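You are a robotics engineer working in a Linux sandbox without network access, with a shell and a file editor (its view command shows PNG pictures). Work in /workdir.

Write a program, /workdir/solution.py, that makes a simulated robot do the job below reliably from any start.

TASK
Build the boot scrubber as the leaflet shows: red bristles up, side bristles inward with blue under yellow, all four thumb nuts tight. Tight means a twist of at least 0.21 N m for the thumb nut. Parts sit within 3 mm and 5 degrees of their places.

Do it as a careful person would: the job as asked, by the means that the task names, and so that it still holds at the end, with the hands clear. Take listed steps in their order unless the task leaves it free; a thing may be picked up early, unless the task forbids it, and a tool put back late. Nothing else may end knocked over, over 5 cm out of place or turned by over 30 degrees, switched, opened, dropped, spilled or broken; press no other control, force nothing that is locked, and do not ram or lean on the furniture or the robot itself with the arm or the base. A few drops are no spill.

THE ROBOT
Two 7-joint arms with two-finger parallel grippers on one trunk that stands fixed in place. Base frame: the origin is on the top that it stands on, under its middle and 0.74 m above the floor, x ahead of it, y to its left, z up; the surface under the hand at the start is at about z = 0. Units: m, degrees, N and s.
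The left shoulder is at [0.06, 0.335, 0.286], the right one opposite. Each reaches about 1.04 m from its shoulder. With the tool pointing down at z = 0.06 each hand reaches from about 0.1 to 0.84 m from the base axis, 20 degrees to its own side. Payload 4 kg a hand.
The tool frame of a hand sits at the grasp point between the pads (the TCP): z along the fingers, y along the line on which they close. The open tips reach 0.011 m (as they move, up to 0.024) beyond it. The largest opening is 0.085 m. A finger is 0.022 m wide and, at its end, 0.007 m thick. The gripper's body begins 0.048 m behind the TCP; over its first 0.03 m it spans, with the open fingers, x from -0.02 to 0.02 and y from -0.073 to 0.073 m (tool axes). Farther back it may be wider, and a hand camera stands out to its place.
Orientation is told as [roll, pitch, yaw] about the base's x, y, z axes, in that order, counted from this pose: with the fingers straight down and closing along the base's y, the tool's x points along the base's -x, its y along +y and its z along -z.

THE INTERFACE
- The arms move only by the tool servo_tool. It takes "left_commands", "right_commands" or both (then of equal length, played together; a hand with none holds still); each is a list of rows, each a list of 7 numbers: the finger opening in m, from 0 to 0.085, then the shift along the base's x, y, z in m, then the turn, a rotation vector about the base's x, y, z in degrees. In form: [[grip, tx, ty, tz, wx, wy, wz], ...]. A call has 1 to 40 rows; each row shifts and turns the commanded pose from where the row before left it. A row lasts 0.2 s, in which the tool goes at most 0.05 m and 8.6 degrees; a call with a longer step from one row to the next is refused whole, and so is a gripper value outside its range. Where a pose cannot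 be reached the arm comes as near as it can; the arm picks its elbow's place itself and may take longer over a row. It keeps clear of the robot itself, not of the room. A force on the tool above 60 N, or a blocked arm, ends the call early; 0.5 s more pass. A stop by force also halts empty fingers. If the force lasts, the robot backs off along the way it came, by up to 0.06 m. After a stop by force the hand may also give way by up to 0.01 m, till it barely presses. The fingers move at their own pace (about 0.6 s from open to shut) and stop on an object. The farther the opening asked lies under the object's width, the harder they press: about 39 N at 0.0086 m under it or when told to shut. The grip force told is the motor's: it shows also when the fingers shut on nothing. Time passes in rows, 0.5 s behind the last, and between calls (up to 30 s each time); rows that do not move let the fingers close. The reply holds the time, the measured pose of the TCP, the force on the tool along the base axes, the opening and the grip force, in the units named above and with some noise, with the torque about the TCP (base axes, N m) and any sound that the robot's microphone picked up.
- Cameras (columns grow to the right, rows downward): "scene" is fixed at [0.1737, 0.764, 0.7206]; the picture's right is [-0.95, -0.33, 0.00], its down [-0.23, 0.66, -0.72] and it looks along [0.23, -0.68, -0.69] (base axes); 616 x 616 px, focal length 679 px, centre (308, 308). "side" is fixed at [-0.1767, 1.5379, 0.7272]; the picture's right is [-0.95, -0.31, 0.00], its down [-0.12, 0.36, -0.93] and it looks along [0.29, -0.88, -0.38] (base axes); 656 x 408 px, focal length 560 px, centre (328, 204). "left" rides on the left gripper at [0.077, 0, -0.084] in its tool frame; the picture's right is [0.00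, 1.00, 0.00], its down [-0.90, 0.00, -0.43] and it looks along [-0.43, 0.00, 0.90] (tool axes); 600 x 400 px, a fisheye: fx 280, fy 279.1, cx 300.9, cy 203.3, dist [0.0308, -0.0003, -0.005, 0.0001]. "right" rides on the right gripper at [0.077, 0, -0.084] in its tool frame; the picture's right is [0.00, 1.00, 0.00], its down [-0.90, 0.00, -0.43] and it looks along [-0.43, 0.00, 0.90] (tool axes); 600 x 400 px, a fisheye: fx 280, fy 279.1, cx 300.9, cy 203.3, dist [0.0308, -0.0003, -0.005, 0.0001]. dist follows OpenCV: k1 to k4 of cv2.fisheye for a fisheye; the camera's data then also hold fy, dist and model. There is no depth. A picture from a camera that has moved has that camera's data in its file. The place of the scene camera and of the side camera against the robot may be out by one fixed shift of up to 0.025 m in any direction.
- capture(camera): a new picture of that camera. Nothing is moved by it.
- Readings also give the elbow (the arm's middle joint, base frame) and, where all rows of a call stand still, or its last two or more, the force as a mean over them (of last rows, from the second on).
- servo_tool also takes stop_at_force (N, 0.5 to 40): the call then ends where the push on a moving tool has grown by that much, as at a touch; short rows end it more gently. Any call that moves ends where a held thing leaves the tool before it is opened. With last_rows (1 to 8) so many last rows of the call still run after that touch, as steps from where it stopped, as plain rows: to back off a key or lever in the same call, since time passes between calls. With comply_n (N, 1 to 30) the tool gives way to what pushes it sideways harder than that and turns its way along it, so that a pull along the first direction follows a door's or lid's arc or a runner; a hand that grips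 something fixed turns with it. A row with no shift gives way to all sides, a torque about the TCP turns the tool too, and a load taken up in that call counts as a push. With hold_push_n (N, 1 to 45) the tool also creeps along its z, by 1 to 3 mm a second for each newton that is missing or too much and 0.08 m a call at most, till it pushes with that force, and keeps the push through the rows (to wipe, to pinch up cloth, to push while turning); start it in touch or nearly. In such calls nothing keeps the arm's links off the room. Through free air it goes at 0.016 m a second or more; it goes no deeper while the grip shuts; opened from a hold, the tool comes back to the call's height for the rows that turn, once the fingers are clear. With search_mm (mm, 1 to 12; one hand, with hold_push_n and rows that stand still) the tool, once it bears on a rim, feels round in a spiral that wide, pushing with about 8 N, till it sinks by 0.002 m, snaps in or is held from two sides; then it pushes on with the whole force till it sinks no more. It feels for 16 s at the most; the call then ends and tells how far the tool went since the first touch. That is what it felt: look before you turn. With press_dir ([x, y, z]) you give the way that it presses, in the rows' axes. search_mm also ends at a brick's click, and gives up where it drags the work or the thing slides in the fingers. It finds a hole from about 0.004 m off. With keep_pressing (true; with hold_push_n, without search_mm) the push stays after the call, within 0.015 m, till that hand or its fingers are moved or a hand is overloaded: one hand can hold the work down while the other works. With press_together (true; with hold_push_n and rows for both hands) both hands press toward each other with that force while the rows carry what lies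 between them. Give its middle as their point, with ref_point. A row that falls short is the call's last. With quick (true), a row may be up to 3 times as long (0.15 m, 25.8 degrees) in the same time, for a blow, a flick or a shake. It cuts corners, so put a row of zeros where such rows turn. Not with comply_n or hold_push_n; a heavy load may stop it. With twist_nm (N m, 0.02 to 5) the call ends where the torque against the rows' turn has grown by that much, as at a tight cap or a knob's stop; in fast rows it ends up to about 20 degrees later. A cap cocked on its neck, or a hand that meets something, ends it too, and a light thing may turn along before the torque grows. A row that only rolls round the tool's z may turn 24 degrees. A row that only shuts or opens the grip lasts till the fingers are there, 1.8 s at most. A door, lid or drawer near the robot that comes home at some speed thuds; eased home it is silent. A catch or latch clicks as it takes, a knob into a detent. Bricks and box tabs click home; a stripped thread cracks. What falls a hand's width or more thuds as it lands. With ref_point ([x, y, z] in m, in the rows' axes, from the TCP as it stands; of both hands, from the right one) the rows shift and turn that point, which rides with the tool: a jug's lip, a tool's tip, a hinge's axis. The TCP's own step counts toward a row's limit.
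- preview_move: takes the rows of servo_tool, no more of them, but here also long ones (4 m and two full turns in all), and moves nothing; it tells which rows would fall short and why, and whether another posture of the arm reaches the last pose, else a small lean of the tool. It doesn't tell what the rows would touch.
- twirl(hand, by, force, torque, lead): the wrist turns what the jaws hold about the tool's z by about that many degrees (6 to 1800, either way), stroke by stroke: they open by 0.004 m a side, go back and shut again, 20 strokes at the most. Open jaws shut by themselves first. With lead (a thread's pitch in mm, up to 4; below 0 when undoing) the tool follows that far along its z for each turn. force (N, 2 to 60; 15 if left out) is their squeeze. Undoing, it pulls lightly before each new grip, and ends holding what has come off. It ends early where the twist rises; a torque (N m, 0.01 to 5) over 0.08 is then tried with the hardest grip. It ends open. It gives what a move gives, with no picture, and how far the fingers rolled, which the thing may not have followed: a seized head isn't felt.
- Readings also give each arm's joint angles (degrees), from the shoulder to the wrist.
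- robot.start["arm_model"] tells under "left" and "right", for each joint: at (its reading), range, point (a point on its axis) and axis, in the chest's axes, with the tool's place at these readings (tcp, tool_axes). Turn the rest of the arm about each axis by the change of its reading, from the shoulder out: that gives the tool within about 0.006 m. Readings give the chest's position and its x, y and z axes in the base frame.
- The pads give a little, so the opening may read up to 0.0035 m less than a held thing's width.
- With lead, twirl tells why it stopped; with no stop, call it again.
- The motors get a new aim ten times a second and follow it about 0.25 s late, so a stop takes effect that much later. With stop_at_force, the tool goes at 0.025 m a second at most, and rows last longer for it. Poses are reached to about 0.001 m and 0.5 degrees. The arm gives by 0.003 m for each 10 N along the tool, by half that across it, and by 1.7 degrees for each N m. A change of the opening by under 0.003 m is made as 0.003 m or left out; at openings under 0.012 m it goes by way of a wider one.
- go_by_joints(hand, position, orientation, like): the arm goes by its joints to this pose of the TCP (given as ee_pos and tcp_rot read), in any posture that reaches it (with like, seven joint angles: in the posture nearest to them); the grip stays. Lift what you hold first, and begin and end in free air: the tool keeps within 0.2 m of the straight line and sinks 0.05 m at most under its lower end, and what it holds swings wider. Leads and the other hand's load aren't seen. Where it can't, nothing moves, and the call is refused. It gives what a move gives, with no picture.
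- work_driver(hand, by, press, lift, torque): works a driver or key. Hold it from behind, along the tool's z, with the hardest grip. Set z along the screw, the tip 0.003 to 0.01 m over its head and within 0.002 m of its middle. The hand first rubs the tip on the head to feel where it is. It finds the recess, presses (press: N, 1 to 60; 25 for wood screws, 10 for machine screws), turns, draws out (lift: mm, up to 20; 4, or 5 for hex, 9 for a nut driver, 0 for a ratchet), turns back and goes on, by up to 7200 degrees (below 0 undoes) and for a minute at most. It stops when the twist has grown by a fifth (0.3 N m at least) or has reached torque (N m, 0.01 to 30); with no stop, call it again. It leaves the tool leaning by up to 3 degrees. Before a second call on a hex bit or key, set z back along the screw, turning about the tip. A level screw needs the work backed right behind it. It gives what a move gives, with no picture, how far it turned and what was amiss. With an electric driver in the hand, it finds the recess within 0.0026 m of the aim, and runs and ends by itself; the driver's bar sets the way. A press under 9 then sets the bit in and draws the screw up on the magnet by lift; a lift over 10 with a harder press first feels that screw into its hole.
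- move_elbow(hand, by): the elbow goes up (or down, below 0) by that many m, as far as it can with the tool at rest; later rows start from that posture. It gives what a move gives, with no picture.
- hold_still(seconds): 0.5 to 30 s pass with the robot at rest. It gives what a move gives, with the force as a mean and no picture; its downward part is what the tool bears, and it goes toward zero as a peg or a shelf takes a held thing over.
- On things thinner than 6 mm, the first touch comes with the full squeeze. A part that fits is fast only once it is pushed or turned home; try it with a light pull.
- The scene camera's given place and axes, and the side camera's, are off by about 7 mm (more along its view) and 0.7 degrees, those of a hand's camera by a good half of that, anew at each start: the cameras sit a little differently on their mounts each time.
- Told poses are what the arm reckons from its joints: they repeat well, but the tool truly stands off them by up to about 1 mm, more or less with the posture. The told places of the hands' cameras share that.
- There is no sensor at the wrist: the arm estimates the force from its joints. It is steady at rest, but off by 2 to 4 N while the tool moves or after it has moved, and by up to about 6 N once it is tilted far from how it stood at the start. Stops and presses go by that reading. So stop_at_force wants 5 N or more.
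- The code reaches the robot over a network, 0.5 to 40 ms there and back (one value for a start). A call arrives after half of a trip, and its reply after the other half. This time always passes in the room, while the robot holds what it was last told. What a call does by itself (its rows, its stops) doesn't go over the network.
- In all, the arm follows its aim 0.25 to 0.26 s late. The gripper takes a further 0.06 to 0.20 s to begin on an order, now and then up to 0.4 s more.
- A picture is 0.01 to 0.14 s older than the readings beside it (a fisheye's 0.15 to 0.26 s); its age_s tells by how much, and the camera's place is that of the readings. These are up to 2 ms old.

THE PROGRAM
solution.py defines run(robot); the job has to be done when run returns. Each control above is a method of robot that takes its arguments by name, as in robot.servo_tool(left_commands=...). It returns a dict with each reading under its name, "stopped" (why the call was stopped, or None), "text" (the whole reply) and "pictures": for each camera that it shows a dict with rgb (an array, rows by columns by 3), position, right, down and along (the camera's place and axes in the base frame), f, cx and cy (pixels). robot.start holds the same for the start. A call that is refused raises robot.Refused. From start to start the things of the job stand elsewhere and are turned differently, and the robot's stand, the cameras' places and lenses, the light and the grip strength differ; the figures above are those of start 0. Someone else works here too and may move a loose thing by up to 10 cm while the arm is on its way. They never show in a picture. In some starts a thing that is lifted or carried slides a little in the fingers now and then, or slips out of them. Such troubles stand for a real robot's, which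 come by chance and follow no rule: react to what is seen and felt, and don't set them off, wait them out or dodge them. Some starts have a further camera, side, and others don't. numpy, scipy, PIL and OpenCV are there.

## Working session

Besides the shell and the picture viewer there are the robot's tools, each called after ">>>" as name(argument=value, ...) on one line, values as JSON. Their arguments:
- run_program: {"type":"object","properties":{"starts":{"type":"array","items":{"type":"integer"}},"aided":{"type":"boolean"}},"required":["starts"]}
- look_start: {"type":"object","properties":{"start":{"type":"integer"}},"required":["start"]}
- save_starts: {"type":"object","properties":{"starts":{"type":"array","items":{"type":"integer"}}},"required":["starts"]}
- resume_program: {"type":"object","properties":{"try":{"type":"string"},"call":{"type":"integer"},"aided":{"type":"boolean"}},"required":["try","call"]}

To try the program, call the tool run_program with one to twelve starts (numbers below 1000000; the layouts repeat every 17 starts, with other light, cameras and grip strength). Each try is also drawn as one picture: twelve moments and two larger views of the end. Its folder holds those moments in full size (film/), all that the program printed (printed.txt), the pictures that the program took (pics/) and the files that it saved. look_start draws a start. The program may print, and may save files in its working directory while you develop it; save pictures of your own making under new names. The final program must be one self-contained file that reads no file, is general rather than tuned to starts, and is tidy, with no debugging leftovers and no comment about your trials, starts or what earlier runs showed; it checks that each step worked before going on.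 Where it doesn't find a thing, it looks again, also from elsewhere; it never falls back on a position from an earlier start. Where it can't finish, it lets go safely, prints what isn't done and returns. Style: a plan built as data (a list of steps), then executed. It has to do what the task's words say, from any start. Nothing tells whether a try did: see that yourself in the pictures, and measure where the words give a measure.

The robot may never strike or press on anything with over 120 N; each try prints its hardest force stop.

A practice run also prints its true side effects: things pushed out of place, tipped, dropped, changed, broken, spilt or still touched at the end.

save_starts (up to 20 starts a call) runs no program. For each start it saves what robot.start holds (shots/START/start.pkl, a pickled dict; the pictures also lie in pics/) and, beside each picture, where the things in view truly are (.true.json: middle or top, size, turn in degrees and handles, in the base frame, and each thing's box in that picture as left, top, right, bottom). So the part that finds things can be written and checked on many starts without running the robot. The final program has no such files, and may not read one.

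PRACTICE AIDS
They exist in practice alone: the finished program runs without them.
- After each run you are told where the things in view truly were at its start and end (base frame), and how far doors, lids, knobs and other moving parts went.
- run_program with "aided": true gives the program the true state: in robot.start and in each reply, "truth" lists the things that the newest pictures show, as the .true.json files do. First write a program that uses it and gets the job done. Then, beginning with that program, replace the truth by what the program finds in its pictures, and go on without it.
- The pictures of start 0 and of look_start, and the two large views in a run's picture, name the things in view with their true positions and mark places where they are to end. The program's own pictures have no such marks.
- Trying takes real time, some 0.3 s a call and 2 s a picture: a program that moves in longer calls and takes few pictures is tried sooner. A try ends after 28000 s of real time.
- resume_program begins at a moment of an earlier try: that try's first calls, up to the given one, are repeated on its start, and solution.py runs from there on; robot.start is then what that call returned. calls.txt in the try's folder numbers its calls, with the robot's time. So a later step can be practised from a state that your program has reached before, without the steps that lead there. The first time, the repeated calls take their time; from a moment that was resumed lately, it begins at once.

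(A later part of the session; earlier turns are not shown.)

>>> run_program(starts=[51,52,53,54,55,56,58,59,64,65,66,67], aided=true)

```text
start 51: the program ran to its end; ended at 1223 s after 814 calls; force stops 0; side effects: none; picture: runs/015_start51/film.png
truly, at the start (base frame, m): boot scrubber base middle [0.302, 0.044, 0.071], turned -90.0 degrees; red bottom brush middle [0.411, 0.247, 0.02], turned -92.0 degrees; red bottom brush middle [0.429, -0.185, 0.02], turned -94.0 degrees; red bottom brush middle [0.5, 0.261, 0.02], turned -95.0 degrees; mud bar middle [0.487, -0.156, 0.022], turned -93.0 degrees; blue side brush middle [0.2, 0.216, 0.016], turned -87.0 degrees; yellow side brush middle [0.277, 0.313, 0.016], turned -88.0 degrees; clamp rail middle [0.214, 0.387, 0.006], turned -85.0 degrees; blue side brush middle [0.287, -0.136, 0.016], turned 82.0 degrees; yellow side brush middle [0.272, -0.228, 0.016], turned 92.0 degrees; clamp rail middle [0.252, -0.332, 0.006], turned -85.0 degrees; thumb nut middle [0.347, 0.23, 0.008], turned -129.0 degrees; thumb nut middle [0.453, 0.406, 0.008], turned -86.0 degrees; thumb nut middle [0.412, -0.279, 0.008], turned -76.0 degrees; thumb nut middle [0.548, -0.248, 0.008], turned -89.0 degrees; leaflet middle [0.626, 0.106, 0.14], turned -90.0 degrees
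truly, at the end (base frame, m): boot scrubber base middle [0.302, 0.044, 0.071], turned -90.0 degrees; red bottom brush middle [0.395, 0.044, 0.031], turned -90.0 degrees; red bottom brush middle [0.255, 0.045, 0.031], turned -90.0 degrees; red bottom brush middle [0.325, 0.044, 0.031], turned -90.0 degrees; mud bar middle [0.194, 0.044, 0.033], turned -90.0 degrees; blue side brush middle [0.302, 0.126, 0.064], turned -91.0 degrees; yellow side brush middle [0.302, 0.127, 0.096], turned -90.0 degrees; clamp rail middle [0.302, -0.049, 0.118], turned 90.0 degrees; blue side brush middle [0.302, -0.038, 0.064], turned 90.0 degrees; yellow side brush middle [0.301, -0.037, 0.096], turned 89.0 degrees; clamp rail middle [0.302, 0.138, 0.118], turned -90.0 degrees; thumb nut middle [0.23, 0.138, 0.139], turned 130.0 degrees; thumb nut middle [0.374, 0.137, 0.139], turned -141.0 degrees; thumb nut middle [0.229, -0.048, 0.139], turned -16.0 degrees; thumb nut middle [0.373, -0.049, 0.139], turned -70.0 degrees; leaflet middle [0.626, 0.106, 0.14], turned -90.0 degrees

start 52: the program ran to its end; ended at 1732 s after 1042 calls; force stops 0; side effects: none; picture: runs/015_start52/film.png
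truly, at the start (base frame, m): boot scrubber base middle [0.336, 0.007, 0.071], turned -88.0 degrees; red bottom brush middle [0.433, 0.201, 0.02], turned -99.0 degrees; red bottom brush middle [0.443, -0.213, 0.02], turned -91.0 degrees; red bottom brush middle [0.499, 0.214, 0.02], turned -93.0 degrees; mud bar middle [0.496, -0.226, 0.022], turned -96.0 degrees; blue side brush middle [0.288, 0.182, 0.016], turned -90.0 degrees; yellow side brush middle [0.238, 0.263, 0.016], turned -86.0 degrees; clamp rail middle [0.259, 0.353, 0.006], turned -93.0 degrees; blue side brush middle [0.256, -0.179, 0.016], turned 80.0 degrees; yellow side brush middle [0.235, -0.285, 0.016], turned 87.0 degrees; clamp rail middle [0.255, -0.377, 0.006], turned -93.0 degrees; thumb nut middle [0.379, 0.288, 0.008], turned -80.0 degrees; thumb nut middle [0.552, 0.327, 0.008], turned -99.0 degrees; thumb nut middle [0.399, -0.306, 0.008], turned -114.0 degrees; thumb nut middle [0.512, -0.345, 0.008], turned -119.0 degrees; leaflet middle [0.625, 0.048, 0.14], turned -91.0 degrees
truly, at the end (base frame, m): boot scrubber base middle [0.336, 0.007, 0.071], turned -88.0 degrees; red bottom brush middle [0.289, 0.006, 0.031], turned 92.0 degrees; red bottom brush middle [0.359, 0.009, 0.031], turned -88.0 degrees; red bottom brush middle [0.429, 0.011, 0.031], turned -87.0 degrees; mud bar middle [0.228, 0.004, 0.033], turned -88.0 degrees; blue side brush middle [0.332, 0.09, 0.064], turned -88.0 degrees; yellow side brush middle [0.333, 0.09, 0.096], turned -87.0 degrees; clamp rail middle [0.332, 0.1, 0.118], turned -88.0 degrees; blue side brush middle [0.339, -0.075, 0.064], turned 92.0 degrees; yellow side brush middle [0.339, -0.075, 0.096], turned 92.0 degrees; clamp rail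 middle [0.339, -0.086, 0.118], turned -88.0 degrees; thumb nut middle [0.412, -0.083, 0.139], turned 12.0 degrees; thumb nut middle [0.26, 0.097, 0.139], turned -158.0 degrees; thumb nut middle [0.404, 0.103, 0.139], turned 44.0 degrees; thumb nut middle [0.268, -0.088, 0.139], turned -77.0 degrees

start 53: the program ran to its end; ended at 3816 s after 1812 calls; force stops 0; side effects: none; picture: runs/015_start53/film.png
truly, at the start (base frame, m): boot scrubber base middle [0.314, 0.051, 0.071], turned -93.0 degrees; red bottom brush middle [0.376, 0.27, 0.02], turned -97.0 degrees; red bottom brush middle [0.36, -0.174, 0.02], turned -81.0 degrees; red bottom brush middle [0.449, 0.25, 0.02], turned -91.0 degrees; mud bar middle [0.428, -0.148, 0.022], turned -85.0 degrees; blue side brush middle [0.209, 0.229, 0.016], turned -93.0 degrees; yellow side brush middle [0.242, 0.32, 0.016], turned -87.0 degrees; clamp rail middle [0.174, 0.418, 0.006], turned -101.0 degrees; blue side brush middle [0.223, -0.12, 0.016], turned 89.0 degrees; yellow side brush middle [0.186, -0.201, 0.016], turned 92.0 degrees; clamp rail middle [0.244, -0.299, 0.006], turned -84.0 degrees; thumb nut middle [0.317, 0.413, 0.008], turned -113.0 degrees; thumb nut middle [0.473, 0.363, 0.008], turned -90.0 degrees; thumb nut middle [0.381, -0.282, 0.008], turned -73.0 degrees; thumb nut middle [0.497, -0.253, 0.008], turned -86.0 degrees; leaflet middle [0.569, -0.007, 0.14], turned -90.0 degrees
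truly, at the end (base frame, m): boot scrubber base middle [0.314, 0.051, 0.071], turned -93.0 degrees; red bottom brush middle [0.336, 0.051, 0.031], turned -93.0 degrees; red bottom brush middle [0.267, 0.054, 0.031], turned -93.0 degrees; red bottom brush middle [0.407, 0.047, 0.031], turned -93.0 degrees; mud bar middle [0.206, 0.057, 0.033], turned -93.0 degrees; blue side brush middle [0.318, 0.133, 0.064], turned -93.0 degrees; yellow side brush middle [0.31, -0.03, 0.096], turned 87.0 degrees; clamp rail middle [0.319, 0.144, 0.118], turned -93.0 degrees; blue side brush middle [0.309, -0.03, 0.064], turned 87.0 degrees; yellow side brush middle [0.318, 0.134, 0.096], turned -93.0 degrees; clamp rail middle [0.309, -0.042, 0.118], turned -93.0 degrees; thumb nut middle [0.381, -0.045, 0.139], turned -57.0 degrees; thumb nut middle [0.371, 0.029, 0.033], turned 40.0 degrees; thumb nut middle [0.111, -0.295, 0.015], turned 14.0 degrees; thumb nut middle [0.237, -0.038, 0.139], turned -109.0 degrees

start 54: the program ran to its end; ended at 1078 s after 860 calls; force stops 0; side effects: none; picture: runs/015_start54/film.png
truly, at the start (base frame, m): boot scrubber base middle [0.333, 0.003, 0.071], turned -91.0 degrees; red bottom brush middle [0.416, 0.205, 0.02], turned -77.0 degrees; red bottom brush middle [0.427, -0.189, 0.02], turned -96.0 degrees; red bottom brush middle [0.49, 0.2, 0.02], turned -89.0 degrees; mud bar middle [0.494, -0.201, 0.022], turned -96.0 degrees; blue side brush middle [0.252, 0.176, 0.016], turned -84.0 degrees; yellow side brush middle [0.273, 0.285, 0.016], turned -82.0 degrees; clamp rail middle [0.378, 0.374, 0.006], turned -93.0 degrees; blue side brush middle [0.269, -0.187, 0.016], turned 85.0 degrees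; yellow side brush middle [0.269, -0.278, 0.016], turned 95.0 degrees; clamp rail middle [0.225, -0.348, 0.006], turned -87.0 degrees; thumb nut middle [0.402, 0.291, 0.008], turned -90.0 degrees; thumb nut middle [0.545, 0.3, 0.008], turned -77.0 degrees; thumb nut middle [0.406, -0.34, 0.008], turned -121.0 degrees; thumb nut middle [0.551, -0.316, 0.008], turned -72.0 degrees; leaflet middle [0.624, -0.036, 0.14], turned -91.0 degrees
truly, at the end (base frame, m): boot scrubber base middle [0.333, 0.003, 0.071], turned -91.0 degrees; red bottom brush middle [0.426, 0.001, 0.031], turned -90.0 degrees; red bottom brush middle [0.356, 0.003, 0.031], turned -91.0 degrees; red bottom brush middle [0.286, 0.003, 0.031], turned -91.0 degrees; mud bar middle [0.225, 0.004, 0.033], turned -91.0 degrees; blue side brush middle [0.334, 0.085, 0.064], turned -91.0 degrees; yellow side brush middle [0.333, 0.085, 0.096], turned -91.0 degrees; clamp rail middle [0.332, -0.091, 0.118], turned -91.0 degrees; blue side brush middle [0.332, -0.08, 0.064], turned 89.0 degrees; yellow side brush middle [0.331, -0.08, 0.096], turned 89.0 degrees; clamp rail middle [0.335, 0.096, 0.118], turned 89.0 degrees; thumb nut middle [0.404, -0.091, 0.139], turned -151.0 degrees; thumb nut middle [0.262, 0.097, 0.139], turned -53.0 degrees; thumb nut middle [0.26, -0.089, 0.139], turned -62.0 degrees; thumb nut middle [0.406, 0.095, 0.139], turned -47.0 degrees

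start 55: the program ran to its end; ended at 1810 s after 1050 calls; force stops 1, the hardest at 60 N; side effects: none; picture: runs/015_start55/film.png
truly, at the start (base frame, m): boot scrubber base middle [0.304, 0.051, 0.071], turned -85.0 degrees; red bottom brush middle [0.389, 0.254, 0.02], turned -92.0 degrees; red bottom brush middle [0.375, -0.16, 0.02], turned -90.0 degrees; red bottom brush middle [0.447, 0.25, 0.02], turned -90.0 degrees; mud bar middle [0.433, -0.161, 0.022], turned -90.0 degrees; blue side brush middle [0.172, 0.232, 0.016], turned -94.0 degrees; yellow side brush middle [0.235, 0.318, 0.016], turned -86.0 degrees; clamp rail middle [0.196, 0.395, 0.006], turned -84.0 degrees; blue side brush middle [0.182, -0.138, 0.016], turned 94.0 degrees; yellow side brush middle [0.239, -0.231, 0.016], turned 85.0 degrees; clamp rail middle [0.302, -0.322, 0.006], turned -91.0 degrees; thumb nut middle [0.38, 0.371, 0.008], turned -57.0 degrees; thumb nut middle [0.499, 0.36, 0.008], turned -116.0 degrees; thumb nut middle [0.382, -0.246, 0.008], turned -95.0 degrees; thumb nut middle [0.564, -0.225, 0.008], turned -67.0 degrees; leaflet middle [0.574, 0.043, 0.14], turned -92.0 degrees
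truly, at the end (base frame, m): boot scrubber base middle [0.304, 0.052, 0.071], turned -85.0 degrees; red bottom brush middle [0.327, 0.053, 0.031], turned -86.0 degrees; red bottom brush middle [0.397, 0.059, 0.031], turned -85.0 degrees; red bottom brush middle [0.258, 0.047, 0.031], turned -85.0 degrees; mud bar middle [0.353, -0.132, 0.008], turned -142.0 degrees; blue side brush middle [0.311, -0.03, 0.064], turned 95.0 degrees; yellow side brush middle [0.297, 0.133, 0.096], turned -86.0 degrees; clamp rail middle [0.296, 0.144, 0.118], turned -85.0 degrees; blue side brush middle [0.298, 0.134, 0.064], turned -86.0 degrees; yellow side brush middle [0.311, -0.031, 0.096], turned 95.0 degrees; clamp rail middle [0.311, -0.041, 0.118], turned 95.0 degrees; thumb nut middle [0.225, 0.138, 0.139], turned -113.0 degrees; thumb nut middle [0.353, 0.164, 0.024], turned 29.0 degrees; thumb nut middle [0.24, -0.047, 0.139], turned -49.0 degrees; thumb nut middle [0.383, -0.035, 0.139], turned 77.0 degrees

start 56: the program ran to its end; ended at 1240 s after 736 calls; force stops 0; side effects: none; picture: runs/015_start56/film.png
truly, at the start (base frame, m): boot scrubber base middle [0.315, 0.044, 0.071], turned -94.0 degrees; red bottom brush middle [0.424, 0.244, 0.02], turned -88.0 degrees; red bottom brush middle [0.413, -0.176, 0.02], turned -95.0 degrees; red bottom brush middle [0.504, 0.232, 0.02], turned -86.0 degrees; mud bar middle [0.5, -0.179, 0.022], turned -85.0 degrees; blue side brush middle [0.282, 0.219, 0.016], turned -93.0 degrees; yellow side brush middle [0.227, 0.3, 0.016], turned -97.0 degrees; clamp rail middle [0.272, 0.383, 0.006], turned -79.0 degrees; blue side brush middle [0.236, -0.148, 0.016], turned 90.0 degrees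; yellow side brush middle [0.241, -0.246, 0.016], turned 88.0 degrees; clamp rail middle [0.243, -0.32, 0.006], turned -85.0 degrees; thumb nut middle [0.401, 0.355, 0.008], turned -91.0 degrees; thumb nut middle [0.569, 0.365, 0.008], turned -123.0 degrees; thumb nut middle [0.395, -0.321, 0.008], turned -69.0 degrees; thumb nut middle [0.483, -0.277, 0.008], turned -61.0 degrees; leaflet middle [0.627, 0.051, 0.14], turned -89.0 degrees
truly, at the end (base frame, m): boot scrubber base middle [0.315, 0.044, 0.071], turned -94.0 degrees; red bottom brush middle [0.407, 0.037, 0.031], turned -94.0 degrees; red bottom brush middle [0.337, 0.042, 0.031], turned -94.0 degrees; red bottom brush middle [0.267, 0.048, 0.031], turned -94.0 degrees; mud bar middle [0.207, 0.052, 0.033], turned -94.0 degrees; blue side brush middle [0.321, 0.126, 0.064], turned -94.0 degrees; yellow side brush middle [0.321, 0.125, 0.096], turned -94.0 degrees; clamp rail middle [0.308, -0.048, 0.118], turned 86.0 degrees; blue side brush middle [0.309, -0.037, 0.064], turned 86.0 degrees; yellow side brush middle [0.309, -0.038, 0.096], turned 86.0 degrees; clamp rail middle [0.269, -0.099, 0.078], turned -5.0 degrees; thumb nut middle [0.401, 0.355, 0.008], turned -91.0 degrees; thumb nut middle [0.569, 0.365, 0.008], turned -123.0 degrees; thumb nut middle [0.395, -0.321, 0.008], turned -69.0 degrees; thumb nut middle [0.483, -0.277, 0.008], turned -61.0 degrees

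start 58: the program ran to its end; ended at 1160 s after 838 calls; force stops 0; side effects: none; picture: runs/015_start58/film.png
truly, at the start (base frame, m): boot scrubber base middle [0.27, 0.046, 0.071], turned -83.0 degrees; red bottom brush middle [0.387, 0.251, 0.02], turned -86.0 degrees; red bottom brush middle [0.396, -0.164, 0.02], turned -91.0 degrees; red bottom brush middle [0.454, 0.264, 0.02], turned -87.0 degrees; mud bar middle [0.449, -0.18, 0.022], turned -84.0 degrees; blue side brush middle [0.234, 0.231, 0.016], turned -86.0 degrees; yellow side brush middle [0.243, 0.327, 0.016], turned -91.0 degrees; clamp rail middle [0.212, 0.42, 0.006], turned -112.0 degrees; blue side brush middle [0.23, -0.134, 0.016], turned 90.0 degrees; yellow side brush middle [0.235, -0.233, 0.016], turned 96.0 degrees; clamp rail middle [0.336, -0.338, 0.006], turned -90.0 degrees; thumb nut middle [0.381, 0.364, 0.008], turned -102.0 degrees; thumb nut middle [0.443, 0.404, 0.008], turned -115.0 degrees; thumb nut middle [0.365, -0.254, 0.008], turned -77.0 degrees; thumb nut middle [0.505, -0.239, 0.008], turned -85.0 degrees; leaflet middle [0.574, 0.045, 0.14], turned -90.0 degrees
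truly, at the end (base frame, m): boot scrubber base middle [0.27, 0.046, 0.071], turned -83.0 degrees; red bottom brush middle [0.362, 0.058, 0.031], turned -83.0 degrees; red bottom brush middle [0.223, 0.041, 0.031], turned -83.0 degrees; red bottom brush middle [0.292, 0.049, 0.031], turned -83.0 degrees; mud bar middle [0.163, 0.034, 0.033], turned -83.0 degrees; blue side brush middle [0.26, 0.128, 0.064], turned -84.0 degrees; yellow side brush middle [0.26, 0.128, 0.096], turned -83.0 degrees; clamp rail middle [0.26, 0.139, 0.118], turned -83.0 degrees; blue side brush middle [0.279, -0.035, 0.064], turned 97.0 degrees; yellow side brush middle [0.279, -0.035, 0.096], turned 97.0 degrees; clamp rail middle [0.281, -0.045, 0.118], turned -83.0 degrees; thumb nut middle [0.33, 0.147, 0.139], turned -77.0 degrees; thumb nut middle [0.187, 0.13, 0.139], turned -149.0 degrees; thumb nut middle [0.209, -0.054, 0.139], turned -22.0 degrees; thumb nut middle [0.352, -0.037, 0.139], turned -58.0 degrees

start 59: the program ran to its end; ended at 1310 s after 798 calls; force stops 0; side effects: none; picture: runs/015_start59/film.png
truly, at the start (base frame, m): boot scrubber base middle [0.236, 0.038, 0.071], turned -85.0 degrees; red bottom brush middle [0.388, 0.239, 0.02], turned -87.0 degrees; red bottom brush middle [0.372, -0.179, 0.02], turned -98.0 degrees; red bottom brush middle [0.447, 0.25, 0.02], turned -90.0 degrees; mud bar middle [0.435, -0.112, 0.022], turned -81.0 degrees; blue side brush middle [0.246, 0.218, 0.016], turned -84.0 degrees; yellow side brush middle [0.226, 0.34, 0.016], turned -84.0 degrees; clamp rail middle [0.354, 0.421, 0.006], turned -94.0 degrees; blue side brush middle [0.201, -0.141, 0.016], turned 91.0 degrees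; yellow side brush middle [0.209, -0.239, 0.016], turned 80.0 degrees; clamp rail middle [0.222, -0.317, 0.006], turned -93.0 degrees; thumb nut middle [0.381, 0.358, 0.008], turned -72.0 degrees; thumb nut middle [0.438, 0.335, 0.008], turned -75.0 degrees; thumb nut middle [0.364, -0.286, 0.008], turned -111.0 degrees; thumb nut middle [0.459, -0.288, 0.008], turned -62.0 degrees; leaflet middle [0.572, 0.013, 0.14], turned -91.0 degrees
truly, at the end (base frame, m): boot scrubber base middle [0.236, 0.038, 0.071], turned -85.0 degrees; red bottom brush middle [0.259, 0.039, 0.031], turned -86.0 degrees; red bottom brush middle [0.329, 0.045, 0.031], turned -85.0 degrees; red bottom brush middle [0.189, 0.034, 0.031], turned -85.0 degrees; mud bar middle [0.129, 0.029, 0.033], turned -85.0 degrees; blue side brush middle [0.23, 0.12, 0.064], turned -85.0 degrees; yellow side brush middle [0.23, 0.12, 0.096], turned -85.0 degrees; clamp rail middle [0.244, -0.055, 0.118], turned -85.0 degrees; blue side brush middle [0.243, -0.045, 0.064], turned 95.0 degrees; yellow side brush middle [0.242, -0.044, 0.096], turned 95.0 degrees; clamp rail middle [0.229, 0.131, 0.118], turned 95.0 degrees; thumb nut middle [0.157, 0.125, 0.139], turned -128.0 degrees; thumb nut middle [0.315, -0.049, 0.139], turned -129.0 degrees; thumb nut middle [0.3, 0.136, 0.139], turned -160.0 degrees; thumb nut middle [0.172, -0.061, 0.139], turned 2.0 degrees

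start 64: the program ran to its end; ended at 1218 s after 917 calls; force stops 0; side effects: none; picture: runs/015_start64/film.png
truly, at the start (base frame, m): boot scrubber base middle [0.276, 0.044, 0.071], turned -86.0 degrees; red bottom brush middle [0.356, 0.277, 0.02], turned -91.0 degrees; red bottom brush middle [0.371, -0.183, 0.02], turned -88.0 degrees; red bottom brush middle [0.442, 0.267, 0.02], turned -77.0 degrees; mud bar middle [0.456, -0.141, 0.022], turned -87.0 degrees; blue side brush middle [0.183, 0.226, 0.016], turned -96.0 degrees; yellow side brush middle [0.218, 0.311, 0.016], turned -88.0 degrees; clamp rail middle [0.22, 0.404, 0.006], turned -107.0 degrees; blue side brush middle [0.226, -0.137, 0.016], turned 89.0 degrees; yellow side brush middle [0.215, -0.218, 0.016], turned 97.0 degrees; clamp rail middle [0.209, -0.294, 0.006], turned -85.0 degrees; thumb nut middle [0.351, 0.401, 0.008], turned -63.0 degrees; thumb nut middle [0.504, 0.369, 0.008], turned -95.0 degrees; thumb nut middle [0.34, -0.318, 0.008], turned -103.0 degrees; thumb nut middle [0.506, -0.262, 0.008], turned -76.0 degrees; leaflet middle [0.574, 0.045, 0.14], turned -90.0 degrees
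truly, at the end (base frame, m): boot scrubber base middle [0.276, 0.044, 0.071], turned -86.0 degrees; red bottom brush middle [0.23, 0.04, 0.031], turned -86.0 degrees; red bottom brush middle [0.3, 0.046, 0.031], turned -86.0 degrees; red bottom brush middle [0.369, 0.051, 0.031], turned -86.0 degrees; mud bar middle [0.169, 0.036, 0.033], turned -86.0 degrees; blue side brush middle [0.27, 0.126, 0.064], turned -86.0 degrees; yellow side brush middle [0.27, 0.126, 0.096], turned -86.0 degrees; clamp rail middle [0.269, 0.137, 0.118], turned -86.0 degrees; blue side brush middle [0.282, -0.039, 0.064], turned 94.0 degrees; yellow side brush middle [0.283, -0.038, 0.096], turned 94.0 degrees; clamp rail middle [0.283, -0.048, 0.118], turned -86.0 degrees; thumb nut middle [0.197, 0.131, 0.139], turned -139.0 degrees; thumb nut middle [0.355, -0.043, 0.139], turned -158.0 degrees; thumb nut middle [0.211, -0.054, 0.139], turned 20.0 degrees; thumb nut middle [0.295, -0.324, 0.016], turned 0.0 degrees

start 65: the program ran to its end; ended at 3608 s after 1939 calls; force stops 0; side effects: sc high1 was dropped, not set down; sc sole2 was dropped, not set down; sc sole1 was dropped, not set down; picture: runs/015_start65/film.png
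truly, at the start (base frame, m): boot scrubber base middle [0.327, 0.058, 0.071], turned -89.0 degrees; red bottom brush middle [0.367, 0.25, 0.02], turned -89.0 degrees; red bottom brush middle [0.386, -0.167, 0.02], turned -88.0 degrees; red bottom brush middle [0.432, 0.256, 0.02], turned -82.0 degrees; mud bar middle [0.44, -0.147, 0.022], turned -85.0 degrees; blue side brush middle [0.24, 0.233, 0.016], turned -91.0 degrees; yellow side brush middle [0.228, 0.316, 0.016], turned -96.0 degrees; clamp rail middle [0.216, 0.391, 0.006], turned -86.0 degrees; blue side brush middle [0.18, -0.126, 0.016], turned 100.0 degrees; yellow side brush middle [0.23, -0.217, 0.016], turned 90.0 degrees; clamp rail middle [0.224, -0.28, 0.006], turned -86.0 degrees; thumb nut middle [0.382, 0.377, 0.008], turned -114.0 degrees; thumb nut middle [0.453, 0.379, 0.008], turned -68.0 degrees; thumb nut middle [0.374, -0.3, 0.008], turned -68.0 degrees; thumb nut middle [0.442, -0.283, 0.008], turned -97.0 degrees; leaflet middle [0.574, 0.045, 0.14], turned -90.0 degrees
truly, at the end (base frame, m): boot scrubber base middle [0.327, 0.058, 0.071], turned -89.0 degrees; red bottom brush middle [0.28, 0.057, 0.031], turned 91.0 degrees; red bottom brush middle [0.35, 0.059, 0.031], turned -88.0 degrees; red bottom brush middle [0.497, 0.154, 0.05], turned 3.0 degrees; mud bar middle [0.219, 0.056, 0.033], turned -89.0 degrees; blue side brush middle [0.325, 0.141, 0.064], turned -89.0 degrees; yellow side brush middle [0.325, 0.14, 0.096], turned -89.0 degrees; clamp rail middle [0.324, 0.152, 0.118], turned -89.0 degrees; blue side brush middle [0.329, -0.023, 0.064], turned 92.0 degrees; yellow side brush middle [0.329, -0.024, 0.096], turned 92.0 degrees; clamp rail middle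 [0.329, -0.034, 0.118], turned -89.0 degrees; thumb nut middle [0.401, -0.033, 0.139], turned -153.0 degrees; thumb nut middle [0.253, 0.15, 0.139], turned -110.0 degrees; thumb nut middle [0.257, -0.036, 0.139], turned -8.0 degrees; thumb nut middle [0.367, -0.267, 0.008], turned -21.0 degrees

start 66: the program ran to its end; ended at 2033 s after 1250 calls; force stops 0; side effects: sc sole0 was dropped, not set down; sc high1 was dropped, not set down; sc sole2 was dropped, not set down; picture: runs/015_start66/film.png
truly, at the start (base frame, m): boot scrubber base middle [0.337, 0.038, 0.071], turned -87.0 degrees; red bottom brush middle [0.432, 0.255, 0.02], turned -78.0 degrees; red bottom brush middle [0.432, -0.188, 0.02], turned -86.0 degrees; red bottom brush middle [0.501, 0.26, 0.02], turned -87.0 degrees; mud bar middle [0.503, -0.18, 0.022], turned -96.0 degrees; blue side brush middle [0.239, 0.224, 0.016], turned -98.0 degrees; yellow side brush middle [0.224, 0.323, 0.016], turned -92.0 degrees; clamp rail middle [0.24, 0.413, 0.006], turned -85.0 degrees; blue side brush middle [0.282, -0.143, 0.016], turned 92.0 degrees; yellow side brush middle [0.24, -0.226, 0.016], turned 92.0 degrees; clamp rail middle [0.311, -0.32, 0.006], turned -87.0 degrees; thumb nut middle [0.431, 0.36, 0.008], turned -104.0 degrees; thumb nut middle [0.553, 0.354, 0.008], turned -56.0 degrees; thumb nut middle [0.42, -0.27, 0.008], turned -90.0 degrees; thumb nut middle [0.604, -0.237, 0.008], turned -55.0 degrees; leaflet middle [0.624, 0.045, 0.14], turned -90.0 degrees
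truly, at the end (base frame, m): boot scrubber base middle [0.338, 0.038, 0.071], turned -87.0 degrees; red bottom brush middle [0.43, 0.043, 0.031], turned -86.0 degrees; red bottom brush middle [0.36, 0.04, 0.031], turned -87.0 degrees; red bottom brush middle [0.29, 0.035, 0.031], turned 93.0 degrees; mud bar middle [0.509, -0.193, 0.008], turned -7.0 degrees; blue side brush middle [0.333, 0.12, 0.064], turned -87.0 degrees; yellow side brush middle [0.334, 0.121, 0.096], turned -87.0 degrees; clamp rail middle [0.333, 0.132, 0.118], turned -87.0 degrees; blue side brush middle [0.342, -0.043, 0.064], turned 93.0 degrees; yellow side brush middle [0.343, -0.044, 0.096], turned 93.0 degrees; clamp rail middle [0.343, -0.054, 0.118], turned -87.0 degrees; thumb nut middle [0.26, 0.127, 0.139], turned -140.0 degrees; thumb nut middle [0.404, 0.135, 0.139], turned -86.0 degrees; thumb nut middle [0.271, -0.058, 0.139], turned -63.0 degrees; thumb nut middle [0.415, -0.051, 0.139], turned 51.0 degrees

start 67: the program ran to its end; ended at 1432 s after 936 calls; force stops 1, the hardest at 60 N; side effects: none; picture: runs/015_start67/film.png
truly, at the start (base frame, m): boot scrubber base middle [0.332, 0.044, 0.071], turned -91.0 degrees; red bottom brush middle [0.434, 0.238, 0.02], turned -95.0 degrees; red bottom brush middle [0.425, -0.184, 0.02], turned -90.0 degrees; red bottom brush middle [0.501, 0.277, 0.02], turned -84.0 degrees; mud bar middle [0.506, -0.125, 0.022], turned -92.0 degrees; blue side brush middle [0.266, 0.23, 0.016], turned -93.0 degrees; yellow side brush middle [0.295, 0.343, 0.016], turned -91.0 degrees; clamp rail middle [0.338, 0.418, 0.006], turned -85.0 degrees; blue side brush middle [0.265, -0.14, 0.016],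 turned 87.0 degrees; yellow side brush middle [0.274, -0.22, 0.016], turned 88.0 degrees; clamp rail middle [0.28, -0.312, 0.006], turned -74.0 degrees; thumb nut middle [0.423, 0.325, 0.008], turned -94.0 degrees; thumb nut middle [0.573, 0.315, 0.008], turned -66.0 degrees; thumb nut middle [0.428, -0.296, 0.008], turned -97.0 degrees; thumb nut middle [0.584, -0.212, 0.008], turned -116.0 degrees; leaflet middle [0.628, 0.06, 0.14], turned -90.0 degrees
truly, at the end (base frame, m): boot scrubber base middle [0.332, 0.044, 0.071], turned -91.0 degrees; red bottom brush middle [0.425, 0.043, 0.031], turned 90.0 degrees; red bottom brush middle [0.355, 0.044, 0.031], turned -90.0 degrees; red bottom brush middle [0.285, 0.044, 0.031], turned -90.0 degrees; mud bar middle [0.224, 0.045, 0.033], turned -90.0 degrees; blue side brush middle [0.334, 0.126, 0.064], turned -90.0 degrees; yellow side brush middle [0.333, 0.126, 0.096], turned -90.0 degrees; clamp rail middle [0.331, -0.05, 0.118], turned -91.0 degrees; blue side brush middle [0.331, -0.038, 0.064], turned 89.0 degrees; yellow side brush middle [0.331, -0.038, 0.096], turned 89.0 degrees; clamp rail middle [0.334, 0.136, 0.118], turned 89.0 degrees; thumb nut middle [0.259, -0.048, 0.139], turned -160.0 degrees; thumb nut middle [0.403, -0.05, 0.139], turned 175.0 degrees; thumb nut middle [0.261, 0.138, 0.139], turned 45.0 degrees; thumb nut middle [0.405, 0.136, 0.139], turned 18.0 degrees
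```

```bash
cd /workdir; grep -h untwist runs/015_start*/log.txt | cut -c1-200 | head -5; grep -l Traceback runs/015_*/log.txt; python3 dev/dsum.py runs/015_start* | cut -c1-235 | grep -v "^OK.* D | v[0-9-]* \['.*tilt 0/0"; grep -c DROP runs/015_*/log.txt | tr '\n' ' '
```

```text
[2416 203 t1218.5]     untwist right [115.1 -13.7 128.6 105.8  11.6  65.9   9.6] [-17.5  10.1   2.7 104.4  -0.7  65.4  20.3] [ 400.3 -449.7  259.6]
[14 0 t17.2]     untwist left [-164.3  -14.6 -132.1  103.   -11.5   67.6   35.6] [-21.7  10.1  -2.5 104.3   0.4  65.4  19.2] [399.8 448.9 260.4]
[7158 1636 t3608.2]     untwist right [122.8 -12.4 138.7 105.1   8.8  66.1  13.2] [-17.8  10.4   2.4 104.1  -0.6  65.9  20.6] [ 399.9 -449.9  260.1]
== runs/015_start51
OK   the mud bar        118 D moved | v32-34 [] T [([0.201, 0.041, 0.042], -90.0, 0)]
== runs/015_start52
OK   red brush 1, brist 195 D | v17-19 ['[415 227 39] m0.93 err [ 0.4 -0.5 -0.9] tilt 180/180'] T [([0.415, 0.227, 0.02], -63.0, 180)]
OK   red brush 3, brist 67. D laid slip | v33-35 ['[479 301 24] m0.74 err [ 0.5 -0.9 -0.1] tilt 102/100'] T [([0.498, 0.302, 0.02], -90.0, 100)]
OK   the mud bar        159 D moved | v54-56 [] T [([0.249, -0.017, 0.042], -89.0, 0)]
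OK   yellow brush 2     154 D noclose | v104-106 ['[265 134 5] m0.91 err [ 0 -0.5 0 ] tilt 14/166'] T [([0.265, 0.149, 0.018], 91.0, 166)]
OK   rail 1              nolift unseated | v119-121 ['[ 256 -377 0] m0.95 err [0.3 0.3 0.4] tilt 0/0'] T [([0.256, -0.377, 0.006], -94.0, 0)]
OK   w on thumb nut 1   147 D | v138-140 ['[ 311 -145 15] m0.83 err [ 0.3 1.2 -0.9] tilt 90/90'] T [([0.307, -0.139, 0.016], -152.0, 90)]
OK   w on thumb nut 4    PULL | v161-163 ['[ 312 -161 0] m0.85 err [ 0.4 0.8 -0.1] tilt 0/0'] T [([0.312, -0.162, 0.008], -178.0, 0)]
== runs/015_start53
OK   red brush 3, brist 195 D | v27-29 ['[246 16 22] m0.84 err [0 1.4 1 ] tilt 2/0'] T [([0.245, 0.015, 0.04], -20.0, 0)]
OK   the mud bar        201 D | v37-39 [] T [([0.424, -0.138, 0.022], -76.0, 0)]
OK   blue brush 2       190 D | v64-66 ['[268 215 1] m0.88 err [ 1.2 1.8 -1.2] tilt 0/5'] T [([0.264, 0.203, 0.018], -103.0, 5)]
OK   yellow brush 1     167 D noclose noclose | v74-76 ['[ 244 -119 -0] m0.97 err [ 1 0.9 -0.1] tilt 0/0'] T [([0.247, -0.11, 0.016], 68.0, 0)]
OK   yellow brush 2      noclose unseated | v94-96 ['[ 240 -122 0] m0.97 err [-0.7 1.1 0.1] tilt 0/0'] T [([0.245, -0.113, 0.016], 66.0, 0)]
OK   w on thumb nut 1   105 D | v118-120 ['[ 111 -301 15] m0.76 err [-1.4 1.6 -0 ] tilt 90/90'] T [([0.111, -0.295, 0.015], 14.0, 90)]
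OK   w on thumb nut 2   186 D | v128-130 [] T [([0.371, 0.029, 0.033], 40.0, 158)]
FAIL w on thumb nut 3    PULL PULL PULL PULL PULL PULL PULL PULL PULL PULL PULL PULL PULL PULL PULL PULL | v157-159 [] T [([0.371, 0.029, 0.033], 40.0, 158)]
FAIL w on thumb nut 4    moved PULL PULL PULL PULL PULL PULL PULL PULL PULL PULL PULL PULL PULL PULL PULL | v245-247 ['[ 112 -302 15] m0.80 err [-0.8 0.6 0.3] tilt 90/90'] T [([0.371, 0.029, 0.033], 40.0, 158), ([0.111, -0.295, 0.015]
== runs/015_start54
OK   red brush 2, brist  moved | v24-26 ['[464 291 0] m0.92 err [-0.8 0.5 -0.3] tilt 0/0'] T [([0.465, 0.291, 0.02], -89.0, 0)]
OK   blue brush 1       153 D | v44-46 ['[ 279 -120 7] m0.94 err [ 0.1 -0.3 -0.3] tilt 14/165'] T [([0.277, -0.134, 0.02], -97.0, 165)]
OK   blue brush 2        nolift nolift | v54-56 ['[250 184 -0] m0.95 err [ 0 -0.6 -0 ] tilt 0/0'] T [([0.251, 0.174, 0.016], -82.0, 0)]
OK   w on thumb nut 2   188 D | v94-96 ['[ 512 -264 16] m0.84 err [-1.8 -1.9 0.2] tilt 180/180'] T [([0.514, -0.262, 0.008], 117.0, 180)]
OK   w on thumb nut 4   87. D laid laid moved | v114-116 ['[ 510 -260 16] m0.81 err [-0.6 -0.4 -0.2] tilt 180/180'] T [([0.511, -0.26, 0.008], 116.0, 180)]
== runs/015_start55
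OK   red brush 3, brist 103 D | v28-30 ['[270 61 18] m0.67 err [ 0.7 0.4 -2.6] tilt 4/0'] T [([0.27, 0.061, 0.04], -86.0, 0)]
FAIL the mud bar        200 D slip laid the right arm didn't get to it the right arm didn't get to it the ri | v38-40 ['[ 425 -152 0] m0.64 err [-0.1 -0.4 0.2] tilt 0/0'] T [([0.425, -0.152, 0.022], -89.0, 0)]
OK   blue brush 1       165 D | v50-52 ['[ 183 -117 15] m0.75 err [-0.7 0.4 -0.4] tilt 90/90'] T [([0.182, -0.133, 0.026], -98.0, 90)]
OK   blue brush 2        laid | v60-62 ['[400 222 -0] m0.99 err [ 0.1 -0.1 -0.5] tilt 0/0'] T [([0.4, 0.233, 0.016], 90.0, 0)]
OK   rail 1             188 D unseen unseen PULL PULL PULL | v80-82 ['[ 362 -145 13] m0.61 err [0.3 0.6 0.1] tilt 102/104'] T [([0.348, -0.129, 0.008], -140.0, 104)]
FAIL w on thumb nut 4   187 D PULL PULL PULL PULL PULL | v131-133 [] T [([0.365, 0.17, 0.024], 29.0, 90)]
== runs/015_start56
OK   blue brush 1       191 D | v44-46 ['[ 293 -126 -0] m0.90 err [-1 1 -0.1] tilt 0/180'] T [([0.295, -0.138, 0.016], -85.0, 180)]
FAIL rail 2             173 D unseated unseated | v74-76 [] T [([0.269, -0.099, 0.078], -5.0, 55)]
== runs/015_start58
OK   red brush 1, brist  slip | v17-19 ['[368 229 6] m0.84 err [ 0.2 -0.2 1.8] tilt 11/14'] T [([0.371, 0.231, 0.023], -58.0, 14)]
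OK   red brush 3, brist 73. D | v32-34 ['[225 36 19] m0.84 err [-0.4 0.1 3.6] tilt 5/5'] T [([0.224, 0.037, 0.035], -83.0, 5)]
OK   blue brush 1       192 D | v52-54 ['[ 239 -121 0] m0.89 err [ 0.1 -0.8 -1.7] tilt 0/5'] T [([0.239, -0.109, 0.018], 88.0, 5)]
OK   rail 2              slip | v82-84 ['[220 407 -0] m0.98 err [-0.3 0.7 -0.2] tilt 0/0'] T [([0.22, 0.406, 0.006], -111.0, 0)]
OK   w on thumb nut 3   88. D | v107-109 ['[413 419 16] m0.82 err [-0.6 0.2 0.2] tilt 180/180'] T [([0.414, 0.419, 0.008], 33.0, 180)]
OK   w on thumb nut 4    laid laid | 
== runs/015_start59
OK   the mud bar        79. D | v32-34 [] T [([0.129, 0.029, 0.033], -85.0, 0)]
OK   w on thumb nut 1   187 D laid | v89-91 [] T [([0.313, -0.094, 0.008], -48.0, 180)]
== runs/015_start64
OK   red brush 1, brist  moved | v17-19 ['[443 204 0] m0.88 err [-0.2 -0.9 -0.4] tilt 0/0'] T [([0.443, 0.205, 0.02], -78.0, 0)]
OK   red brush 2, brist 195 D slip | v27-29 ['[378 259 -0] m0.86 err [-1.2 -0.5 -0.5] tilt 0/0'] T [([0.379, 0.259, 0.02], -91.0, 0)]
OK   red brush 3, brist 100 D laid moved laid | v42-44 ['[392 340 39] m0.94 err [-0.1 -0.7 -1 ] tilt 180/180'] T [([0.392, 0.341, 0.02], 10.0, 180)]
OK   the mud bar        130 D | v67-69 ['[ 458 -138 1] m0.78 err [-0.6 0.9 0.9] tilt 1/0'] T [([0.458, -0.139, 0.022], -87.0, 0)]
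OK   w on thumb nut 1   185 D | v112-114 ['[ 330 -282 16] m0.88 err [-0 -0.5 0.1] tilt 180/180'] T [([0.33, -0.282, 0.008], -38.0, 180)]
FAIL w on thumb nut 4   90. D short short short short short short short short short short short short short  | v132-134 ['[ 331 -261 15] m0.83 err [ 0.1 0.2 -0.5] tilt 180/180'] T [([0.331, -0.261, 0.008], -69.0, 180)]
== runs/015_start65
FAIL red brush 1, brist 195 D moved PULL PULL PULL PULL PULL PULL moved moved moved PULL moved PULL PULL PUL | v17-19 [] T [([0.49, 0.134, 0.05], -1.0, 113)]
OK   red brush 2, brist 73. PULL D | v154-156 [] T [([0.497, 0.154, 0.05], 3.0, 115)]
OK   red brush 3, brist 194 D | v175-177 [] T [([0.293, 0.148, 0.034], -127.0, 12)]
OK   blue brush 2        blocked | v198-200 ['[202 255 -0] m1.00 err [-0.2 0 -0.4] tilt 0/0'] T [([0.202, 0.244, 0.016], -93.0, 0)]
OK   w on thumb nut 2   186 D | v238-240 ['[ 418 -134 16] m0.85 err [ 1.1 -0.9 0.1] tilt 180/180'] T [([0.417, -0.133, 0.008], 112.0, 180)]
FAIL w on thumb nut 4   92. D laid unreach unreach laid unreach moved unreach PULL unreach unreach unreach P | v253-255 ['[ 361 -258 16] m0.83 err [ 1.1 -1 -0.1] tilt 180/180'] T [([0.36, -0.257, 0.008], -161.0, 180)]
== runs/015_start66
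OK   red brush 1, brist 73. D | v17-19 ['[431 31 17] m0.76 err [0 0.3 1.6] tilt 4/6'] T [([0.431, 0.032, 0.035], -87.0, 6)]
FAIL the mud bar        200 D laid laid laid laid PULL laid laid laid laid blocked PULL laid laid laid laid | v42-44 [] T [([0.52, -0.155, 0.008], -85.0, 104)]
OK   blue brush 2       186 D | v143-145 ['[248 189 0] m0.87 err [-0.3 1.6 -2.7] tilt 0/6'] T [([0.251, 0.177, 0.019], -75.0, 6)]
OK   yellow brush 1     190 D | v153-155 ['[ 341 -189 -0] m0.98 err [ 1.3 -0.1 -0.4] tilt 0/180'] T [([0.346, -0.198, 0.016], -56.0, 180)]
== runs/015_start67
OK   red brush 2, brist 196 D | v22-24 ['[544 238 22] m0.74 err [-0.6 0.8 0.1] tilt 96/90'] T [([0.525, 0.236, 0.02], -87.0, 90)]
OK   red brush 3, brist  moved laid | v31-33 ['[544 237 21] m0.76 err [-0.8 -0 0.9] tilt 91/90'] T [([0.525, 0.236, 0.02], -87.0, 90)]
OK   w on thumb nut 1   88. D | v81-83 ['[ 435 -229 15] m0.84 err [ 0.2 -0.1 -0.3] tilt 180/180'] T [([0.435, -0.229, 0.008], 91.0, 180)]
OK   w on thumb nut 2   127 D PULL | v91-93 ['[401 71 28] m0.70 err [ 135.3 118.7 -105.9] tilt 53/0'] T [([0.674, -0.198, 0.008], -18.0, 180)]
OK   w on thumb nut 3   90. D laid | v116-118 ['[ 428 -236 16] m0.82 err [ 0 -0.3 0.2] tilt 180/180'] T [([0.428, -0.236, 0.008], 85.0, 180)]
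OK   w on thumb nut 4   92. force D laid | v134-136 ['[ 586 -229 16] m0.87 err [0.6 0.7 0.2] tilt 180/180'] T [([0.585, -0.23, 0.008], 32.0, 180)]
runs/015_start51/log.txt:4 runs/015_start52/log.txt:6 runs/015_start53/log.txt:6 runs/015_start54/log.txt:4 runs/015_start55/log.txt:5 runs/015_start56/log.txt:3 runs/015_start58/log.txt:5 runs/015_start59/log.txt:3 runs/015_start64/log.txt:6 runs/015_start65/log.txt:6 runs/015_start66/log.txt:5 runs/015_start67/log.txt:5 
```

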